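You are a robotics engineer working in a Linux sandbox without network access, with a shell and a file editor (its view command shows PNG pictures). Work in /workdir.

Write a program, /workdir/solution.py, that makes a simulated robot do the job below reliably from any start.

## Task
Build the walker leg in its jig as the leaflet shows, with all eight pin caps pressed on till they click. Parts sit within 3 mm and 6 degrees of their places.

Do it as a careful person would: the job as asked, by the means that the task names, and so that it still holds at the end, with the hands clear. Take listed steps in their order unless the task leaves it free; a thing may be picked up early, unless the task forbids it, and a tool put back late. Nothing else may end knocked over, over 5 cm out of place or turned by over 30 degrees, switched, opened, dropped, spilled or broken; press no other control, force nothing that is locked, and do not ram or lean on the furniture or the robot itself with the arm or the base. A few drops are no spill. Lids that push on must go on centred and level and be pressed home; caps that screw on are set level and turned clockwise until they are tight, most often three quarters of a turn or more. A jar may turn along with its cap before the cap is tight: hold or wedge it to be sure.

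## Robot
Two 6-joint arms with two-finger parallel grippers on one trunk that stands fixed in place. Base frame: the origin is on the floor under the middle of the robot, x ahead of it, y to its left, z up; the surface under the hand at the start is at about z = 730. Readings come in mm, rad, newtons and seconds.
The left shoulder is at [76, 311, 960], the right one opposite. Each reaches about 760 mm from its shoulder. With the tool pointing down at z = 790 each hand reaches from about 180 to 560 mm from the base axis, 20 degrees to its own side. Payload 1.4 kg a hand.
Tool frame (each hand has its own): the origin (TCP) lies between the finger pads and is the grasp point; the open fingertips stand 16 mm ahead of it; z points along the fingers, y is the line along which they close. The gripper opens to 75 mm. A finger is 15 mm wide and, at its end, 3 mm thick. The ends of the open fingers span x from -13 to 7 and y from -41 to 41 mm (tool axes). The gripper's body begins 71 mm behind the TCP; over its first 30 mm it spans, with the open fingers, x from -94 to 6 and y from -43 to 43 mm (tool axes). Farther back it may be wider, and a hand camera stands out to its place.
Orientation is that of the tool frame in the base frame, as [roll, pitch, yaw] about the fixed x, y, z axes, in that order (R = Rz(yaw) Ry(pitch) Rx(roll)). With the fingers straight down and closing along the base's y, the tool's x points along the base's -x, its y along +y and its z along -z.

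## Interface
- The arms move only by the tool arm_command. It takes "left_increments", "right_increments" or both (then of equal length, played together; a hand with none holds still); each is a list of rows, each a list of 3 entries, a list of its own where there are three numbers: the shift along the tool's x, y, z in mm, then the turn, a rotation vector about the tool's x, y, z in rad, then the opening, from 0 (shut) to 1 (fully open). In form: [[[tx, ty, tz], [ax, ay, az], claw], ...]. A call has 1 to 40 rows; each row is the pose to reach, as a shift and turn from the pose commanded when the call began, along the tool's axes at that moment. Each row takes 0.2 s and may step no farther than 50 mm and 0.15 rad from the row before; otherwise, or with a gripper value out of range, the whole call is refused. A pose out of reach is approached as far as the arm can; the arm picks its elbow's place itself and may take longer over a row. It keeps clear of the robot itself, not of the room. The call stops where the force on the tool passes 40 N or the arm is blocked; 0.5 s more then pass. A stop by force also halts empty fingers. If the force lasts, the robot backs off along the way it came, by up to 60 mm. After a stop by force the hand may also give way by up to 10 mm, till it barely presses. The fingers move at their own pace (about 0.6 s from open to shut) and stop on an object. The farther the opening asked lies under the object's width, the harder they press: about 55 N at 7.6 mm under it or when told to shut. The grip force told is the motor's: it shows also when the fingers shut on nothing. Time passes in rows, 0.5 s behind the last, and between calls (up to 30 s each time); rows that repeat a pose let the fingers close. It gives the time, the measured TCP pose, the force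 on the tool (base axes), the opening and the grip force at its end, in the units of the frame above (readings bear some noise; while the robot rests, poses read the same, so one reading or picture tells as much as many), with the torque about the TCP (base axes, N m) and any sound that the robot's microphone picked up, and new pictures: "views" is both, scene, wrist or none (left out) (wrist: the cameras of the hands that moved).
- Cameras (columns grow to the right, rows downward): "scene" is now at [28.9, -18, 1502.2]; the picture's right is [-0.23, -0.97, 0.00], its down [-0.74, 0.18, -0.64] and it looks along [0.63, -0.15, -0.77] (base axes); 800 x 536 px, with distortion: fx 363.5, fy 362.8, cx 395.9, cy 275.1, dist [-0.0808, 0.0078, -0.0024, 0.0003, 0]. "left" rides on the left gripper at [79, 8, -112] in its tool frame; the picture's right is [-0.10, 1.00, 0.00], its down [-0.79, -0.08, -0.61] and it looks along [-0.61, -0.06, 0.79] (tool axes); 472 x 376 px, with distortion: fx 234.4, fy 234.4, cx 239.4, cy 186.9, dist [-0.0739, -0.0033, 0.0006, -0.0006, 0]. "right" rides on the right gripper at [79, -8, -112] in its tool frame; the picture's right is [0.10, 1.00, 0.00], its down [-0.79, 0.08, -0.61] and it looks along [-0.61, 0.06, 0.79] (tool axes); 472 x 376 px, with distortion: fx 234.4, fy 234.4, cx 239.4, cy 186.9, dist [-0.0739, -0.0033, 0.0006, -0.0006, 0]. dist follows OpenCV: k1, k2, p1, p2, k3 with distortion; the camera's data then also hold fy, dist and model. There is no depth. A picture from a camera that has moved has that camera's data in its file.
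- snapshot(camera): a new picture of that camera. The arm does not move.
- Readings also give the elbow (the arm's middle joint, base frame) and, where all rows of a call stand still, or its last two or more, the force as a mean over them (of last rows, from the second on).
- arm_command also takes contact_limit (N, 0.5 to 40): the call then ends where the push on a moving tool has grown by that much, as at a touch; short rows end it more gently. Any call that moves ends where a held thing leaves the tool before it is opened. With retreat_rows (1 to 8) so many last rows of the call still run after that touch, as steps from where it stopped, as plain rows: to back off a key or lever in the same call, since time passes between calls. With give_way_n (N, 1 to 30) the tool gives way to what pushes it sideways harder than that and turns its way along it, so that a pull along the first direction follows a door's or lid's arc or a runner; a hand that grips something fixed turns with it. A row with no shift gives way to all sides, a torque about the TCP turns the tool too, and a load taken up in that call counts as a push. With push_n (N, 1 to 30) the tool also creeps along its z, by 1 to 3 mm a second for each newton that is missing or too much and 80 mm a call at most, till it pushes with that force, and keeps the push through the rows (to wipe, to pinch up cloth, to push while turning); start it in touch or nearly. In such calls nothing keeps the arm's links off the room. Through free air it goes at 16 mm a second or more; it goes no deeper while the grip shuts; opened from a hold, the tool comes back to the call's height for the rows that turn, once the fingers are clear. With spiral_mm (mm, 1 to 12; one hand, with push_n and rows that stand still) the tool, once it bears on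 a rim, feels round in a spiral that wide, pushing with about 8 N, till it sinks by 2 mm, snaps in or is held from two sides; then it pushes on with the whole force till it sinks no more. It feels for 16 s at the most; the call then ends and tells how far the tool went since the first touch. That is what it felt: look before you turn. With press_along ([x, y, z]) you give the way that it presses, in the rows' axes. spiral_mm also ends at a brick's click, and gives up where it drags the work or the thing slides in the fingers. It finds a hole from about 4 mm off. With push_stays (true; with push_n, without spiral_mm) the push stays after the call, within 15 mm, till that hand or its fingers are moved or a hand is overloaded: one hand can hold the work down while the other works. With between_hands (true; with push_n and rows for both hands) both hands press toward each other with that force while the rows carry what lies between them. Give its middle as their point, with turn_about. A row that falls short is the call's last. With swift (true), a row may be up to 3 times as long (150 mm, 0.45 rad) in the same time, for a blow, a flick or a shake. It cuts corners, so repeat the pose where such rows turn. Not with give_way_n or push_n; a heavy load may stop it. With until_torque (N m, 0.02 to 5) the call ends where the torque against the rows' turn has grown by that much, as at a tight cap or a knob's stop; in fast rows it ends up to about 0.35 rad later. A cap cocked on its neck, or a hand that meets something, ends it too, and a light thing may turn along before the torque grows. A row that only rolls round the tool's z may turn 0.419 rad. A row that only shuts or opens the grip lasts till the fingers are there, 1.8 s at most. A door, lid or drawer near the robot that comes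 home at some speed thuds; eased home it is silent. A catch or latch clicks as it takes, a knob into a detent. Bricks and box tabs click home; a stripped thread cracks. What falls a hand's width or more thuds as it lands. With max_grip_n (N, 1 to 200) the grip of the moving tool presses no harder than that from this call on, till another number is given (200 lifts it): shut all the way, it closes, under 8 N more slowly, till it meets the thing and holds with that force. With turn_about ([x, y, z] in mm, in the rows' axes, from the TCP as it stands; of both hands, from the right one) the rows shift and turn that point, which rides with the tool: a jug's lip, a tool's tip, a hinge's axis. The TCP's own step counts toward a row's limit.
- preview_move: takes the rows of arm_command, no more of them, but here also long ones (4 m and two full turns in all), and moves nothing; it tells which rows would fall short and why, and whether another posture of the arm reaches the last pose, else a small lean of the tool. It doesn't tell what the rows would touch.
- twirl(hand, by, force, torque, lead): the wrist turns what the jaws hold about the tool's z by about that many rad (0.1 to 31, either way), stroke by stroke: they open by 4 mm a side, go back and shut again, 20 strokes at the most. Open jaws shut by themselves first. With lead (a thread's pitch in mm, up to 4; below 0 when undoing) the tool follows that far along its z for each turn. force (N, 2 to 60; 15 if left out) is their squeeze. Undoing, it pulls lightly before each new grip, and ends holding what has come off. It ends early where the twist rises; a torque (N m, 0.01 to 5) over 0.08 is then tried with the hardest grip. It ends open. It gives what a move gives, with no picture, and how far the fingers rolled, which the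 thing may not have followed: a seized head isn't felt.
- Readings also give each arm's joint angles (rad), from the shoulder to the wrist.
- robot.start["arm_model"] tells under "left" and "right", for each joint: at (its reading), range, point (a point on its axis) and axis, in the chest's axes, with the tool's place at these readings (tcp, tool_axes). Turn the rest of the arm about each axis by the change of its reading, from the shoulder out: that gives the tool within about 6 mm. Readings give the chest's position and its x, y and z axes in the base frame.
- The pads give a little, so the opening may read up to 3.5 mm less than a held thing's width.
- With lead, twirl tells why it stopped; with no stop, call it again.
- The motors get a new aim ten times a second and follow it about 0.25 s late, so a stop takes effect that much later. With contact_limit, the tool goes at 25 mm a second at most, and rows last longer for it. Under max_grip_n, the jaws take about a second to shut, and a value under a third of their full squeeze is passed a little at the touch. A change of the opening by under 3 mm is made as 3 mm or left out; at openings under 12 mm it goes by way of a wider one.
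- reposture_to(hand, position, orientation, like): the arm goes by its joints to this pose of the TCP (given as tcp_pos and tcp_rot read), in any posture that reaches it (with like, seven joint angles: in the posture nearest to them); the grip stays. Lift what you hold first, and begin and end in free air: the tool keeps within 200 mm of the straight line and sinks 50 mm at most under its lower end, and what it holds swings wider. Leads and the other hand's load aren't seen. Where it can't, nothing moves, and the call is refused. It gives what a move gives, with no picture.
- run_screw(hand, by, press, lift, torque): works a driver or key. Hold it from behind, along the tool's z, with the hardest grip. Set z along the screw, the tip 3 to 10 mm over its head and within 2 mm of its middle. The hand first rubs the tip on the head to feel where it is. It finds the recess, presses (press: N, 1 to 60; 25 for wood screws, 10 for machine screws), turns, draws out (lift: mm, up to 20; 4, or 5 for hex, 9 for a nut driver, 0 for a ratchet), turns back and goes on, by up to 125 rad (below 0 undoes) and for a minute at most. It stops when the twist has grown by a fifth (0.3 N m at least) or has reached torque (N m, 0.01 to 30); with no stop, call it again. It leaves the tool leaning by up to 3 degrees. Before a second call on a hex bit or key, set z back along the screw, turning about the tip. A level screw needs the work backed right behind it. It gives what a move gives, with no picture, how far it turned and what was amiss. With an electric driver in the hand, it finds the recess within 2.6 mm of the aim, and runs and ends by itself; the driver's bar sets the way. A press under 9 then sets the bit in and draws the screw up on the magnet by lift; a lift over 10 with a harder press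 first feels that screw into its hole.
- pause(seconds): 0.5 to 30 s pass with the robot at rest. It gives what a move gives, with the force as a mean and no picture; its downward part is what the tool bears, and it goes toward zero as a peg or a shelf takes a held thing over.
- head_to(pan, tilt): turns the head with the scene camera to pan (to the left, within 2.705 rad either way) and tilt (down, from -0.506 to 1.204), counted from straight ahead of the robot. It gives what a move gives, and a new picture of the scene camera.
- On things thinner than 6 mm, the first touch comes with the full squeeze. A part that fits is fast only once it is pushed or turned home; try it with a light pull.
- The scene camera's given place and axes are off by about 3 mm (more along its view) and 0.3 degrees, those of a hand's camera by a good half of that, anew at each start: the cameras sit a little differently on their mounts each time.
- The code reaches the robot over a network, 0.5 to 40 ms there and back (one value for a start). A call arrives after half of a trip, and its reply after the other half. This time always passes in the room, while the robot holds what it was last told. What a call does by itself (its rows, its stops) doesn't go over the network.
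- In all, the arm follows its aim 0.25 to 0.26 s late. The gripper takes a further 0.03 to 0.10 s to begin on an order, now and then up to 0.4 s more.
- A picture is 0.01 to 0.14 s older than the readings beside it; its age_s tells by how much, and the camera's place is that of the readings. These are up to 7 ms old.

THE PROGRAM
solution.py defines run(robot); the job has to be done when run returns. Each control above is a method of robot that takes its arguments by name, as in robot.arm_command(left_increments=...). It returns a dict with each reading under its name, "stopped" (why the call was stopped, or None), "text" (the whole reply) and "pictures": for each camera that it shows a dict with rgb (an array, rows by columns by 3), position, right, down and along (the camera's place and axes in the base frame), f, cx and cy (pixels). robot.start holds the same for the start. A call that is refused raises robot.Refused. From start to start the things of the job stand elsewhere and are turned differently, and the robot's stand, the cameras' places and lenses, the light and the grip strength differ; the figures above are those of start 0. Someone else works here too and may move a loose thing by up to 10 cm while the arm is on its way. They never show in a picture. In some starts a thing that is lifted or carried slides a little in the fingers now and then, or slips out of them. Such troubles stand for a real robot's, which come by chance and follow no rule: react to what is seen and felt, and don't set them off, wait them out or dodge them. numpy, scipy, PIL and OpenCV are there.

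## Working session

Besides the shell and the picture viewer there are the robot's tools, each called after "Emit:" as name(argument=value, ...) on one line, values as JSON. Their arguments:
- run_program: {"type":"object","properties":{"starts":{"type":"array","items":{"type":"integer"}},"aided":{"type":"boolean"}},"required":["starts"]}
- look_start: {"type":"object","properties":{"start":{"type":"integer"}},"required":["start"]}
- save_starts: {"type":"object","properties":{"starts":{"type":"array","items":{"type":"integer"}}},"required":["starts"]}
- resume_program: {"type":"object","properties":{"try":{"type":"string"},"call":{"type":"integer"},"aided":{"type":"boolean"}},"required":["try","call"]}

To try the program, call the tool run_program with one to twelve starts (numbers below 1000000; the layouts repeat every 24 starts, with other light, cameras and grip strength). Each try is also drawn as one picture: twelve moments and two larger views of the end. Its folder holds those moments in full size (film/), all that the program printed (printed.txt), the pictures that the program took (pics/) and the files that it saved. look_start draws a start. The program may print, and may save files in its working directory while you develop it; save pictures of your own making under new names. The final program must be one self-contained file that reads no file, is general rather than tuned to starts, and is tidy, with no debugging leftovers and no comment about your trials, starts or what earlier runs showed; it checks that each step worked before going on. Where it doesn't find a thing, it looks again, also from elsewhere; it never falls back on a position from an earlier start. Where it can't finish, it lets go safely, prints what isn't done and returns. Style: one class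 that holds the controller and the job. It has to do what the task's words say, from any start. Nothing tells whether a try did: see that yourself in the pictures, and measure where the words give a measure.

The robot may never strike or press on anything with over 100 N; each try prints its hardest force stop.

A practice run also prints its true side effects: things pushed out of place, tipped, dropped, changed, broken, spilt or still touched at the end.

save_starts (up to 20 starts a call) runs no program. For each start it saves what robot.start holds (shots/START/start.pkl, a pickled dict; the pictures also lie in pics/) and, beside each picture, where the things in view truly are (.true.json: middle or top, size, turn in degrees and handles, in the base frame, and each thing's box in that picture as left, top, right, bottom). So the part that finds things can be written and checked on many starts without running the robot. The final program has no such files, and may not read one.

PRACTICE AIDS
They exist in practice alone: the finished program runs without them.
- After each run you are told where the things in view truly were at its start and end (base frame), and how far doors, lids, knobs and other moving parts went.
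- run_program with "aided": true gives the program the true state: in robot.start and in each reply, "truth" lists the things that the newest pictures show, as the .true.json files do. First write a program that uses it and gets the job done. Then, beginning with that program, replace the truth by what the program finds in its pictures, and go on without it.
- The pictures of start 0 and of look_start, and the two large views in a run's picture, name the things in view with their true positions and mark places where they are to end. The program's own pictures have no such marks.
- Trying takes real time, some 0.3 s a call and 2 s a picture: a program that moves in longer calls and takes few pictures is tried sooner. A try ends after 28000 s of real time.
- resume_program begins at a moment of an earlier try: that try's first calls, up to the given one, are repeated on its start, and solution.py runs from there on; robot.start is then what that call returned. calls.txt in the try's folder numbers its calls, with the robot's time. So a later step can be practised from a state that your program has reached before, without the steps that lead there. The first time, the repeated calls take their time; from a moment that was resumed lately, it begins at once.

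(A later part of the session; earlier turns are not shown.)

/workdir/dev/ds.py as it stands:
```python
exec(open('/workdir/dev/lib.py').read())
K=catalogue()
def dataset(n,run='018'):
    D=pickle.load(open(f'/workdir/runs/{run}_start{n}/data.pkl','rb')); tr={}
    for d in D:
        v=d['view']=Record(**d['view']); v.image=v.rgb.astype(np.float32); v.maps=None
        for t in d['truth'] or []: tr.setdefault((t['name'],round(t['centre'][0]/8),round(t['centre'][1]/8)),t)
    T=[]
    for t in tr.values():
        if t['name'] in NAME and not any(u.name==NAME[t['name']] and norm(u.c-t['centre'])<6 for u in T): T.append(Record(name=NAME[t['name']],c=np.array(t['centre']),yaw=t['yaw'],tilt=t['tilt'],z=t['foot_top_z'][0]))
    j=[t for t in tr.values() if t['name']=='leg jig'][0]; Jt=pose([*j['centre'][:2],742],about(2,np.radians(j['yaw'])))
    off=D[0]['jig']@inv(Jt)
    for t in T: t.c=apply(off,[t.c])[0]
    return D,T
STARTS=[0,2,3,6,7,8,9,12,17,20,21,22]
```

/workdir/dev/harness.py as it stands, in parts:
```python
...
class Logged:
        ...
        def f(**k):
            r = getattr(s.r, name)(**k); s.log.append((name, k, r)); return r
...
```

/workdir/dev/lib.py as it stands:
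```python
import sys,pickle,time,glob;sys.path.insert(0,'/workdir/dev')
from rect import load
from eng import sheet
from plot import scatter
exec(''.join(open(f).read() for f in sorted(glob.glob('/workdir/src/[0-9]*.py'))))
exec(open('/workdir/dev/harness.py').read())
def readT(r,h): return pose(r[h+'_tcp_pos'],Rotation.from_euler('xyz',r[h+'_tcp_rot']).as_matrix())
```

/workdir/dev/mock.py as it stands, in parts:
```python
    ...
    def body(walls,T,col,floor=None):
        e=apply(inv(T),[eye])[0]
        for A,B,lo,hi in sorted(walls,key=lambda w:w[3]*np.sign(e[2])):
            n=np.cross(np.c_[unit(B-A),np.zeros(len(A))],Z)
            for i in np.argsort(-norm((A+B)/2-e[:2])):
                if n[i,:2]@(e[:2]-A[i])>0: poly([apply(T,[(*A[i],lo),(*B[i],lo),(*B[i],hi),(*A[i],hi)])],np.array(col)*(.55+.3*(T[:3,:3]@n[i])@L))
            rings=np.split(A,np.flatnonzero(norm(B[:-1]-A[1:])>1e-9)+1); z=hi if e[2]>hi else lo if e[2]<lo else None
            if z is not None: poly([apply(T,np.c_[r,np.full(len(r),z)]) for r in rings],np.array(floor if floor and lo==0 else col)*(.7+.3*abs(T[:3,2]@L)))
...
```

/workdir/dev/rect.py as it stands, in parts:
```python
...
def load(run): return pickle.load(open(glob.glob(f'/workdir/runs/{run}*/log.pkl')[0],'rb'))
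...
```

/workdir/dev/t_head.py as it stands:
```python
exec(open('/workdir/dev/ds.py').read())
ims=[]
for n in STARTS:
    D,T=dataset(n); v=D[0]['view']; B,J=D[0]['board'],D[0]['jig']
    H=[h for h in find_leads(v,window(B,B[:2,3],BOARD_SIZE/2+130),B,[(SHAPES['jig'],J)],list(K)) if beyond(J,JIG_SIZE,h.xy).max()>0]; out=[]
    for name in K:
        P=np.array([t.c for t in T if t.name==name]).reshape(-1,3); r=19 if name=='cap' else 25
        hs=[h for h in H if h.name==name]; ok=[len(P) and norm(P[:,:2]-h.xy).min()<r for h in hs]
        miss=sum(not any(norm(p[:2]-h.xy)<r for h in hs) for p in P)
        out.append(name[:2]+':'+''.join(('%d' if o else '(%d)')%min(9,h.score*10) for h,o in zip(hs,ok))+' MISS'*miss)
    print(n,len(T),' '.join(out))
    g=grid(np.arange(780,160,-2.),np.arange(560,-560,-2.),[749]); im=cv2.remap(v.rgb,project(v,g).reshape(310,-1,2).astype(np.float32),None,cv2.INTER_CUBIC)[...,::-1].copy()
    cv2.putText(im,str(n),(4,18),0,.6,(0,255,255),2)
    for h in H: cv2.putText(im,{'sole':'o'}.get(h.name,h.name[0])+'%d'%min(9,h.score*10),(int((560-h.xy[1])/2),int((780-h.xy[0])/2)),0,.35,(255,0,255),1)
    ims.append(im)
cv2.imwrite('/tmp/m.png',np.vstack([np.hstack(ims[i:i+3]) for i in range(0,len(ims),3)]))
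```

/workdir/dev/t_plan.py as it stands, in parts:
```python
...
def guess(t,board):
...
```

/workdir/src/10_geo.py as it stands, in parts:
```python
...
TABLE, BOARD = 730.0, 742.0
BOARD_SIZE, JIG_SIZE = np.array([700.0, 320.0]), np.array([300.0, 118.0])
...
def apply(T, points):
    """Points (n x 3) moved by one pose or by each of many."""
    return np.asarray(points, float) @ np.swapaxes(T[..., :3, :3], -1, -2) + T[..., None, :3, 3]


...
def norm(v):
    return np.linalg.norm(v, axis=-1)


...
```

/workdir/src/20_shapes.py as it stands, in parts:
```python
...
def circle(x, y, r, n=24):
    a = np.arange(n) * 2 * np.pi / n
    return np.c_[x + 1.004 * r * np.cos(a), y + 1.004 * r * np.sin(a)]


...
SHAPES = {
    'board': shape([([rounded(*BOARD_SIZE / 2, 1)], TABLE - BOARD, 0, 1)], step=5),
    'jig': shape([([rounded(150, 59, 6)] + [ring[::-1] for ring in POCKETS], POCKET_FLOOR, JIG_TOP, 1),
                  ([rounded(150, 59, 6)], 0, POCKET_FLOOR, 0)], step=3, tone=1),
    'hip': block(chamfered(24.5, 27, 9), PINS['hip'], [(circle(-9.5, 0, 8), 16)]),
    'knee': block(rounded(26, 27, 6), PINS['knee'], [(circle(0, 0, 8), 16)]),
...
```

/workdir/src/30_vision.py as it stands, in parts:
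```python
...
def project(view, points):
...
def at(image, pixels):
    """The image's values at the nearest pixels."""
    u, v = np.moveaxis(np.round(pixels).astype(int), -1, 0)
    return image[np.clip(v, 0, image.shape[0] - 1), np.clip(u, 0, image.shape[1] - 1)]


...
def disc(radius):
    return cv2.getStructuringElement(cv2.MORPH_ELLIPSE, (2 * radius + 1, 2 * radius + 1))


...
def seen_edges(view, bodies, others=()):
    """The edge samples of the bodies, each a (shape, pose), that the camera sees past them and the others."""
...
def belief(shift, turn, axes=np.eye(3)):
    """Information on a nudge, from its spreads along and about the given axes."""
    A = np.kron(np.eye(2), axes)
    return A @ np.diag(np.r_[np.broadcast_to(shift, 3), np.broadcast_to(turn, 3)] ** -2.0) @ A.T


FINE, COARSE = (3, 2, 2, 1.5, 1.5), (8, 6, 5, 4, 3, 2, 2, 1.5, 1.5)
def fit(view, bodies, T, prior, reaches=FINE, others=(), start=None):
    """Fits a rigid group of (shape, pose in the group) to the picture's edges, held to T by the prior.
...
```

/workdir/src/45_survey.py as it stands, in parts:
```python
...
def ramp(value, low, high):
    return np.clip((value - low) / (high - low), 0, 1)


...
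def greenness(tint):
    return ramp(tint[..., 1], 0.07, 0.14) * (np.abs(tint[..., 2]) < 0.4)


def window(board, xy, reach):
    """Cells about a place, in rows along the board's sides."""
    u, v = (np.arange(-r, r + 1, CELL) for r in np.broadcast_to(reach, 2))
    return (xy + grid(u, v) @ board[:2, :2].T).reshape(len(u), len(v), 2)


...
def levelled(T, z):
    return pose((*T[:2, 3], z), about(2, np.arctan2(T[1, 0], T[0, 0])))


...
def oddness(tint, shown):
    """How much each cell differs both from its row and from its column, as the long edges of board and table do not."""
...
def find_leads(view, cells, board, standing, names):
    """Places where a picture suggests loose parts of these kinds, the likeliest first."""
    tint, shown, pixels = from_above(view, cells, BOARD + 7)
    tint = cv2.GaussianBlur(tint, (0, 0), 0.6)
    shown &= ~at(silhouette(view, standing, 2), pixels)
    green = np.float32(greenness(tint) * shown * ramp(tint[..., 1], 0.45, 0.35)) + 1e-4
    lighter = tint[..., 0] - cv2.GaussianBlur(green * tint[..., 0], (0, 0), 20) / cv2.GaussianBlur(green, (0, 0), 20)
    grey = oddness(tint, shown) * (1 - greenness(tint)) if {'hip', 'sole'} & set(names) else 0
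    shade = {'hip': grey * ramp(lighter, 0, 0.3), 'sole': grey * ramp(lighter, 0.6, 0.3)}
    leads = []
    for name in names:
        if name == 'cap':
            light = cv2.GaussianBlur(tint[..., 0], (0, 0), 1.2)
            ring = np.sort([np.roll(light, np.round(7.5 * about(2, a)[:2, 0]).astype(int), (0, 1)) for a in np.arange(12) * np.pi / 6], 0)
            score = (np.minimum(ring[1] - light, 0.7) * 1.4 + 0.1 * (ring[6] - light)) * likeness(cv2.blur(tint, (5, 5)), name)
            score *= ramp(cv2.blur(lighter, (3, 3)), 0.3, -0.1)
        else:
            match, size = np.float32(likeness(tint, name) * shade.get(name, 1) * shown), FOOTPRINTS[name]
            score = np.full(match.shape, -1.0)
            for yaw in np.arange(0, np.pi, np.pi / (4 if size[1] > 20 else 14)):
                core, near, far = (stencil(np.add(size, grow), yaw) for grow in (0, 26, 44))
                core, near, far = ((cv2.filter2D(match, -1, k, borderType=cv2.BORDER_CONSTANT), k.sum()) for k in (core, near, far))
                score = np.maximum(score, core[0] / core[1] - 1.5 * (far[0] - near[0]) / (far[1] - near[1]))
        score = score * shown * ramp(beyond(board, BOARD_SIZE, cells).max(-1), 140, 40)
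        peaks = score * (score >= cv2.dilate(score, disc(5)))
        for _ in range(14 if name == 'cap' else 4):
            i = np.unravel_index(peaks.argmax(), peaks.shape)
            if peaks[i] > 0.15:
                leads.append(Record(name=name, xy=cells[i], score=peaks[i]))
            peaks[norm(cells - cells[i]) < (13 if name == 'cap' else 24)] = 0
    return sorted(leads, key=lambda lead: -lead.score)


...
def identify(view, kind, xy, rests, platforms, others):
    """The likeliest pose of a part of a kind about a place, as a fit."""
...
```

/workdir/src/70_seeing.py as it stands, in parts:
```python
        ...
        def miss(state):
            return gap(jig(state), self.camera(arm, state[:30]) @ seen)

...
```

View /tmp/m.png

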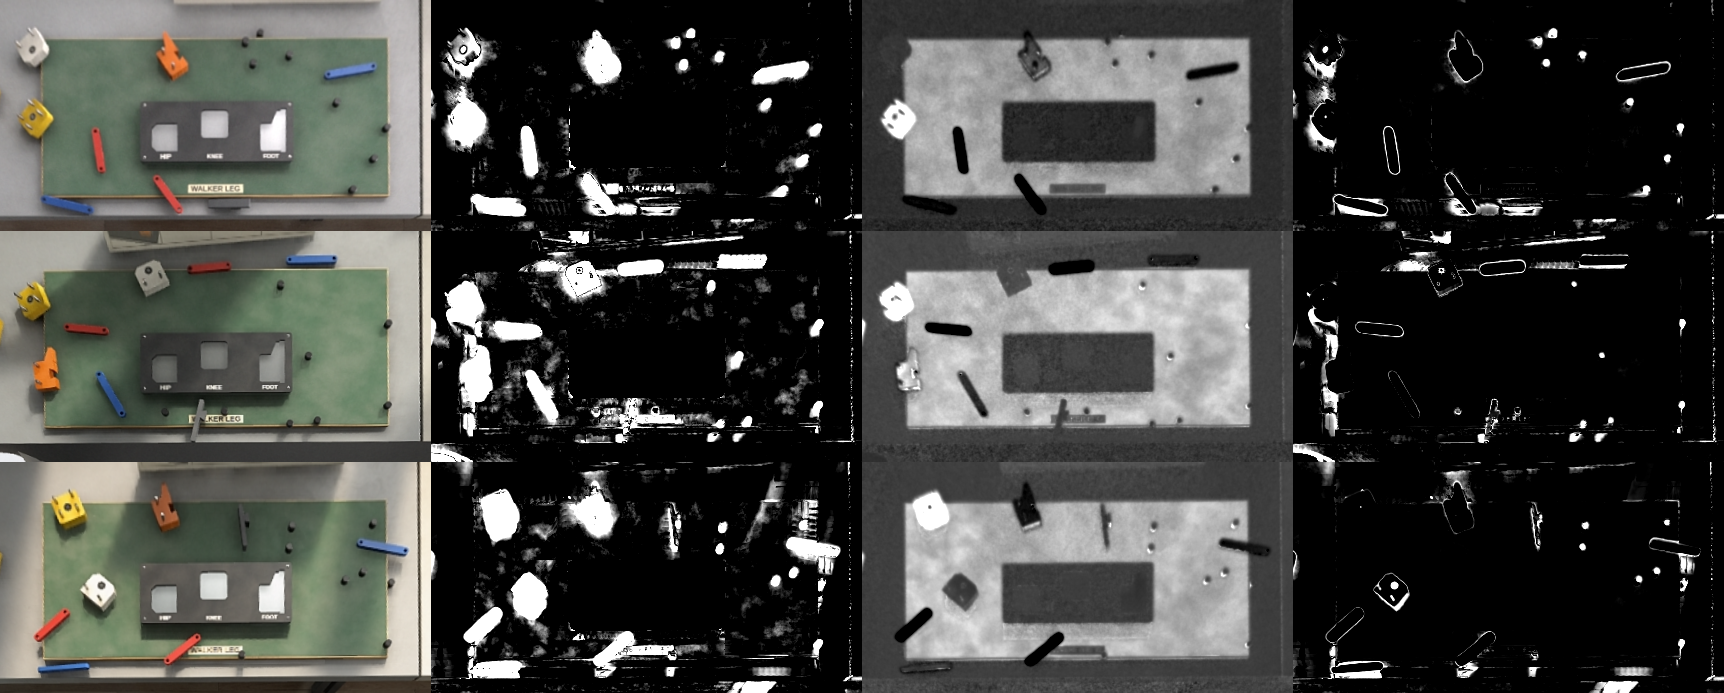

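```bash
cd /workdir && python3 - <<'E'
p='/workdir/src/45_survey.py'; s=open(p).read()
a=s.index("    green = np.float32(greenness(tint) * shown"); b=s.index("    leads = []")
s=s[:a]+'''    vivid = cv2.dilate(np.uint8(norm(tint[..., 1:]) > 0.55), disc(3)) > 0
    green = np.float32(greenness(tint) * (shown & ~vivid))[..., None] + 1e-4
    lighter, greener, _ = np.moveaxis(tint - cv2.GaussianBlur(green * tint, (0, 0), 20) / cv2.GaussianBlur(green, (0, 0), 20)[..., None], -1, 0)
    grey = oddness(tint, shown) * ramp(-greener, 0.03, 0.09) * ~vivid if {'hip', 'sole'} & set(names) else 0
    shade = {'hip': grey * ramp(lighter, 0, 0.3), 'sole': grey * ramp(lighter, 0.8, 0.45)}
'''+s[b:]
s=s.replace("range(14 if name == 'cap' else 4)","range(14 if name == 'cap' else 5)")
open(p,'w').write(s)
E
python3 dev/t_head.py | cut -c1-200 | sed 's/kn:.*so:/so:/; s/ca:.*//' | tr '\n' ';'
cat > dev/t_id.py <<'E'
exec(open('/workdir/dev/ds.py').read())
cv2.setNumThreads(1)
R=[]
for n in map(int,sys.argv[2:]):
    D,T=dataset(n); B=D[0]['board']
    for i,d in enumerate(D[1:],1):
        v=d['view']; t0=time.time(); st=[(SHAPES['jig'],d['jig'])]
        b=fit(v,[(SHAPES['board'],np.eye(4))],B,belief((5,5,1),(.002,.002,.008)),COARSE,st); Bv=levelled(b.T,BOARD) if b.score>.3 else B
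        L=[l for l in find_leads(v,window(Bv,d['xy'],190),Bv,st,list(K)) if norm(l.xy-d['xy'])<120 and l.score>.2]; t1=time.time()
        for l in L:
            k=K[l.name]; F=identify(v,k,l.xy,k.rests[:1] if l.name in('hip','knee','foot') else k.rests,[(Bv,BOARD_SIZE,BOARD,TABLE)],st)
            R.append(dict(n=n,i=i,name=l.name,xy=l.xy,lead=l.score,board=Bv,bscore=b.score,F=[dict(T=f.T,score=f.score,edges=f.edges,colour=f.colour,count=f.count,G=f.guess.T,vote=f.guess.vote,key=f.guess.key) for f in F]))
        if i==1: print(n,len(L),'%.1f %.1f'%(t1-t0,time.time()-t1),flush=True)
pickle.dump(R,open(sys.argv[1],'wb'))
E
export OMP_NUM_THREADS=1 OPENBLAS_NUM_THREADS=1; (time python3 dev/t_id.py /tmp/id1.pkl 0 2 3 6 7 8) > /tmp/o1 2>&1 & (time python3 dev/t_id.py /tmp/id2.pkl 9 12 17 20 21 22) > /tmp/o2 2>&1; wait; cat /tmp/o1 /tmp/o2 | tr '\n' ';'
```

```text
0 15 hi:8(2) so:9(7)(6)(3)(3) ;2 15 hi:8(2)(1)(1) so:9(6)(5)(4)(4) ;3 15 hi:8(3)(2)(1) so:7(5)(5)(5)(4) ;6 15 hi:8(3)(2) so:8(6)(6)(5)(3) ;7 15 hi:6(4)(4)(1) so:(7)(5)(5)(5)(4) MISS ;8 15 hi:8(3)(3)(2)(1) so:6(5)(5)(4)(4) ;9 15 hi:9(2)(2)(2) so:9(4)(4)(4)(3) ;12 15 hi:9(4)(3)(2)(1) so:(6)(6)(5)(5)(4) MISS ;17 15 hi:7(3)(1) so:9(6)(5)(4)(3) ;20 15 hi:9(2) so:9(5)(4)(4)(3) ;21 15 hi:9(2)(1)(1) so:9(7)(7)(3)(3) ;22 16 hi:4(2)(2) so:9(5)(4)(4)(4) ;0 3 0.3 0.4;2 9 0.3 3.3;3 7 0.3 1.1;6 7 0.3 2.7;7 7 0.3 0.5;8 14 0.3 3.0;;real	4m8.639s;user	4m6.590s;sys	0m0.661s;9 13 0.4 3.4;12 8 0.3 2.3;17 8 0.3 2.7;20 6 0.3 0.9;21 11 0.3 1.1;22 5 0.3 0.9;;real	3m19.306s;user	3m17.330s;sys	0m0.805s;
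```

```bash
cd /workdir && cat > dev/e_id.py <<'E'
exec(open('/workdir/dev/ds.py').read())
R=pickle.load(open('/tmp/id1.pkl','rb'))+pickle.load(open('/tmp/id2.pkl','rb'))
DS={n:dataset(n) for n in STARTS}
def ok(k,T,t):
    p=apply(T,k.body.hull); c=apply(T,[(0,0,k.body.hull[:,2].max()/2)])[0]; tilt=np.degrees(np.arccos(np.clip(T[2,2],-1,1)))
    dy=(np.degrees(np.arctan2(T[1,0],T[0,0]))-t.yaw+180)%360-180
    tt=t.tilt
    if k.name in('knee','thigh','shin'): dy=(dy+90)%180-90
    if k.name in('thigh','shin'): tt=min(tt,180-tt); tilt=min(tilt,180-tilt)
    if k.name=='cap' or (k.name=='sole' and tt>60): dy=0
    return np.r_[c-t.c,dy,tilt-tt]
def good(e): return norm(e[:2])<9 and abs(e[2])<6 and abs(e[3])<7 and abs(e[4])<9
if __name__=='__main__':
  for name in K:
    k=K[name]; TP=[];FP=[];miss=[];wrong=[];E=[]
    for n,(D,T) in DS.items():
        for i,d in enumerate(D[1:],1):
            rs=[r for r in R if(r['n'],r['i'],r['name'])==(n,i,name) and r['F']]; used=set()
            for t in [t for t in T if t.name==name]:
                near=[r for r in rs if norm(apply(r['F'][0]['T'],[k.centre])[0][:2]-t.c[:2])<(14 if name=='cap' else 40)]; used|={id(r) for r in near}
                if norm(t.c[:2]-d['xy'])>70 or not at(d['view'].free,project(d['view'],t.c[None]))[0]: continue
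                if not near: miss.append((n,i)); continue
                f=max([r['F'][0] for r in near],key=lambda f:f['score']); e=ok(k,f['T'],t)
                if good(e): TP.append((round(f['score'],2),n,i)); E.append(e)
                else: wrong.append('(%d,%d %.2f %s)'%(n,i,f['score'],e.round().astype(int)))
            FP+=[(round(r['F'][0]['score'],2),n,i,*r['xy'].round().astype(int)) for r in rs if id(r) not in used]
    TP.sort(); FP.sort(reverse=True); fmt=lambda L:' '.join('/'.join(map(str,x)) for x in L)
    if name=='cap':
        import collections
        for n,(D,T) in DS.items():
            if sum(t.name=='cap' for t in T)<8:
                c=[f for f in FP if f[1]==n][:1]
                if c: FP=[f for f in FP if not(f[1]==n and np.hypot(f[3]-c[0][3],f[4]-c[0][4])<15)]
    print(name,len(TP),'med %.2f'%TP[len(TP)//2][0],'low',fmt(TP[:4]),'rms',np.sqrt((np.array(E)**2).mean(0)).round(1),'\n  miss',miss,'\n  wrong',' '.join(wrong),'\n  false',fmt(FP[:6]))
E
python3 dev/e_id.py
```

```text
hip 13 med 0.79 low 0.67/17/6 0.77/0/9 0.77/9/13 0.77/12/3 rms [0.5 1.2 1.1 0.4 0.4] 
  miss [] 
  wrong  
  false 0.51/6/11/338/-62 0.5/2/6/363/-9 0.46/12/7/324/-18 0.45/3/9/250/-320 0.41/21/6/294/186 0.41/12/8/305/-275
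knee 13 med 0.77 low 0.67/3/2 0.67/8/4 0.68/2/2 0.68/17/7 rms [1.  1.  0.9 0.4 0.3] 
  miss [] 
  wrong  
  false 0.44/7/3/460/402 0.43/8/6/411/498 0.42/3/4/470/447 0.4/6/6/513/408 0.35/8/4/419/499 0.34/17/6/540/494
foot 14 med 0.77 low 0.63/17/5 0.66/20/2 0.66/22/16 0.74/2/6 rms [0.6 0.7 0.8 0.2 0.5] 
  miss [] 
  wrong  
  false 
sole 16 med 0.54 low 0.38/22/9 0.42/22/12 0.46/3/16 0.49/17/4 rms [0.5 0.8 0.7 0.5 0.2] 
  miss [] 
  wrong (8,1 0.45 [ -7  24 -12 103 179]) (8,11 0.56 [  8 -37  -1 -82  90]) (21,11 0.37 [-3  1  1  5 90]) 
  false 0.67/12/7/272/8 0.64/9/5/279/-87 0.63/20/9/344/-396 0.63/6/12/314/-342 0.62/12/6/316/-36 0.62/7/9/270/-342
cap 42 med 0.57 low 0.04/12/13 0.32/21/12 0.32/22/13 0.35/17/16 rms [0.8 1.  1.  0.  0.2] 
  miss [(7, 9), (22, 11), (22, 12), (22, 13)] 
  wrong (0,3 0.68 [  0   0  -1   0 180]) (0,11 0.54 [  0  -1  -1   0 180]) (0,12 0.56 [  0   0  -1   0 180]) (0,12 0.49 [  0   0  -1   0 180]) (0,13 0.53 [ -1  -1  -1   0 180]) (0,14 0.70 [  6  -4 -11   0  90]) (0,15 0.45 [  0   0  -1   0 180]) (0,16 0.67 [  5  -4 -11   0  90]) (2,7 0.63 [  0  -6 -12   0   0]) (2,8 0.64 [  0  -6 -12   0 180]) (2,9 0.62 [  1  -2  -1   0 180]) (2,10 0.50 [  3  -1  -1   0 180]) (2,11 0.55 [  0  -1  -1   0 180]) (2,12 0.55 [  1  -1   0   0 180]) (2,13 0.40 [  1  -1   0   0 180]) (3,7 0.48 [ 1  0  1  0 90]) (3,8 0.64 [ -1   0  -1   0 180]) (3,9 0.55 [ 0 11  1  0 90]) (3,9 0.71 [  0  -4 -10   0 131]) (3,9 0.54 [ -2   0  -1   0 180]) (3,10 0.68 [ -1  -5 -12   0   0]) (3,10 0.45 [-2  1  1  0 90]) (3,13 0.54 [  0  -3  -1   0 180]) (3,15 0.58 [  0  -1  -1   0 180]) (6,11 0.41 [-1  1  2  0 90]) (6,13 0.49 [  0   0  -1   0 180]) (6,13 0.57 [  0   0  -1   0 180]) (6,15 0.72 [  0  -1  -1   0 180]) (6,17 0.66 [  0   0  -1   0 180]) (6,18 0.63 [  0   0   0   0 180]) (6,19 0.59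 [  0  -1  -1   0 180]) (6,19 0.60 [  0   0  -2   0 180]) (7,8 0.62 [  2  -5 -12   0   0]) (7,9 0.69 [  1   0  -1   0 180]) (7,10 0.65 [  1  -1  -1   0 180]) (7,10 0.64 [  1  -1  -1   0 180]) (7,11 0.76 [  0   0  -1   0 180]) (7,13 0.76 [  0   0  -1   0 180]) (7,14 0.72 [  0   0  -1   0 180]) (7,14 0.61 [-2  1  1  0 90]) (8,1 0.68 [  0   0  -1   0 180]) (8,10 0.39 [-1  1  1  0 90]) (8,11 0.59 [  0   0  -1   0 180]) (8,12 0.74 [ -2  -7 -11   0  90]) (8,12 0.68 [ -3  -4 -12   0   0]) (8,13 0.73 [  0   0  -1   0 180]) (8,15 0.73 [  0  -6 -11   0 180]) (8,17 0.72 [  3  -4 -11   0   0]) (9,7 0.62 [  1  -5 -12   0 180]) (9,8 0.51 [  1  -1  -1   0 180]) (9,9 0.72 [  3  -4 -12   0   0]) (9,11 0.61 [  1  -1  -1   0 180]) (9,11 0.55 [  1  -1  -1   0 180]) (9,14 0.49 [  0   0  -1   0 180]) (12,7 0.69 [  2  -5 -12   0 180]) (12,9 0.46 [ 1 -3  1  0 90]) (12,10 0.58 [  1   0   0   0 180]) (12,10 0.47 [-1  1  1  0 90]) (12,11 0.64 [  0  -1  -1   0 180]) (12,11 0.70 [  1   0  -1   0 180]) (12,11 0.49 [ 0 -1  0  0 90]) (17,2 0.55 [  1  -1  -1   0 180]) (17,2 0.47 [ 0  0  0  0 90]) (17,14 0.71 [  0   0  -1   0 180]) (17,16 0.75 [  0  -1  -1   0 180]) (17,17 0.78 [ -1   2  -1   0 180]) (20,8 0.58 [  2  -5 -12   0 180]) (20,9 0.63 [  0   0   1   0 136]) (20,12 0.67 [  1   0  -1   0 180]) (20,15 0.47 [  0   0  -1   0 180]) (21,8 0.68 [  1  -2  -2   0 180]) (21,9 0.37 [  0  -2  -2   0 180]) (21,10 0.55 [  0   0  -1   0 180]) (21,12 0.33 [  0   0  -1   0 180]) (22,6 0.59 [ -1   0   0   0 142]) (22,9 0.38 [ 0 -1  0  0 90]) (22,9 0.17 [ 0 -1  1  0 90]) (22,11 0.48 [ 0  1  1  0 90]) (22,11 0.36 [  0  -1  -1   0 180]) (22,12 0.10 [  1  -1  -1   0 180]) (22,13 0.38 [-1 -1  0  0 90]) (22,14 0.67 [ 1 -3 -2  0 94]) 
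  false 0.67/8/1/211/127 0.65/21/9/452/-296 0.59/21/2/596/214 0.57/22/1/520/70 0.57/8/19/538/-150 0.57/7/2/560/329
thigh 26 med 0.74 low 0.52/17/8 0.54/22/15 0.6/8/5 0.62/2/3 rms [0.7 0.9 0.7 0.5 0.9] 
  miss [] 
  wrong (7,6 0.80 [ 3 -2 -6  5 23]) 
  false 0.13/21/5/445/285 0.09/17/10/342/12
shin 28 med 0.69 low 0.53/22/7 0.56/17/9 0.58/0/16 0.6/8/8 rms [0.9 1.  0.8 0.3 0.8] 
  miss [] 
  wrong (6,7 0.81 [ 2  0 -5 -1 15]) 
  false 0.37/9/6/280/-18 0.19/17/13/596/-212 0.16/22/4/391/50 0.14/7/13/510/-253
```

```bash
cd /workdir && cat > dev/v_id.py <<'E'
exec(open('/workdir/dev/e_id.py').read().replace("__name__=='__main__'","0"))
name=sys.argv[1]; k=K[name]; ims=[]; h={'cap':18}.get(name,70); sc=200//(2*h) if name=='cap' else 2
for a in sys.argv[2:]:
    n,i=map(int,a.split(',')[:2]); D,T=DS[n]; v=D[i]['view']; xy=D[i]['xy'] if a.count(',')==1 else np.array(a.split(',')[2:],float)
    r=min([r for r in R if(r['n'],r['i'],r['name'])==(n,i,name) and r['F']],key=lambda r:norm(r['xy']-xy)+30*(1-r['F'][0]['score']))
    u=project(v,np.r_[r['xy'],749][None])[0].round().astype(int); row=[]
    raw=cv2.resize(cv2.getRectSubPix((255*(v.rgb[...,::-1]/255.)**.55).astype(np.uint8),(2*h+1,2*h+1),tuple(map(float,u))),None,fx=sc,fy=sc,interpolation=cv2.INTER_CUBIC)
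    row=[raw.copy()]; cv2.putText(row[0],a,(2,12),0,.4,(0,255,255),1)
    for f in r['F'][:2 if name=='cap' else 1]:
        im=raw.copy(); e=seen_edges(v,[(k.body,f['T'])])
        for x,y in (project(v,e[:,:3])-u+h+.5)*sc-.5: cv2.circle(im,(int(x*16),int(y*16)),10,(255,0,255),-1,cv2.LINE_AA,4)
        cv2.putText(im,'%.2f %.2f z%d t%d'%(f['edges'],f['colour'],f['key'][0],np.degrees(np.arccos(np.clip(f['T'][2,2],-1,1)))),(2,12),0,.4,(0,255,255),1); row.append(im)
    ims.append(np.hstack(row))
ims+=[ims[0]*0]*(-len(ims)%3); cv2.imwrite('/tmp/m.png',np.vstack([np.hstack(ims[i:i+3]) for i in range(0,len(ims),3)]))
E
python3 dev/v_id.py cap 0,14 2,7 3,7 7,9 8,10 12,13 22,14 22,11 22,13 8,1,211,127 21,2,596,214 8,19,538,-150; cp /tmp/m.png /tmp/m1.png; python3 dev/v_id.py sole 8,1 8,11 21,11 12,7,272,8 20,9,344,-396 7,7 9,12 22,9 12,14
```

```text
(no output)
```

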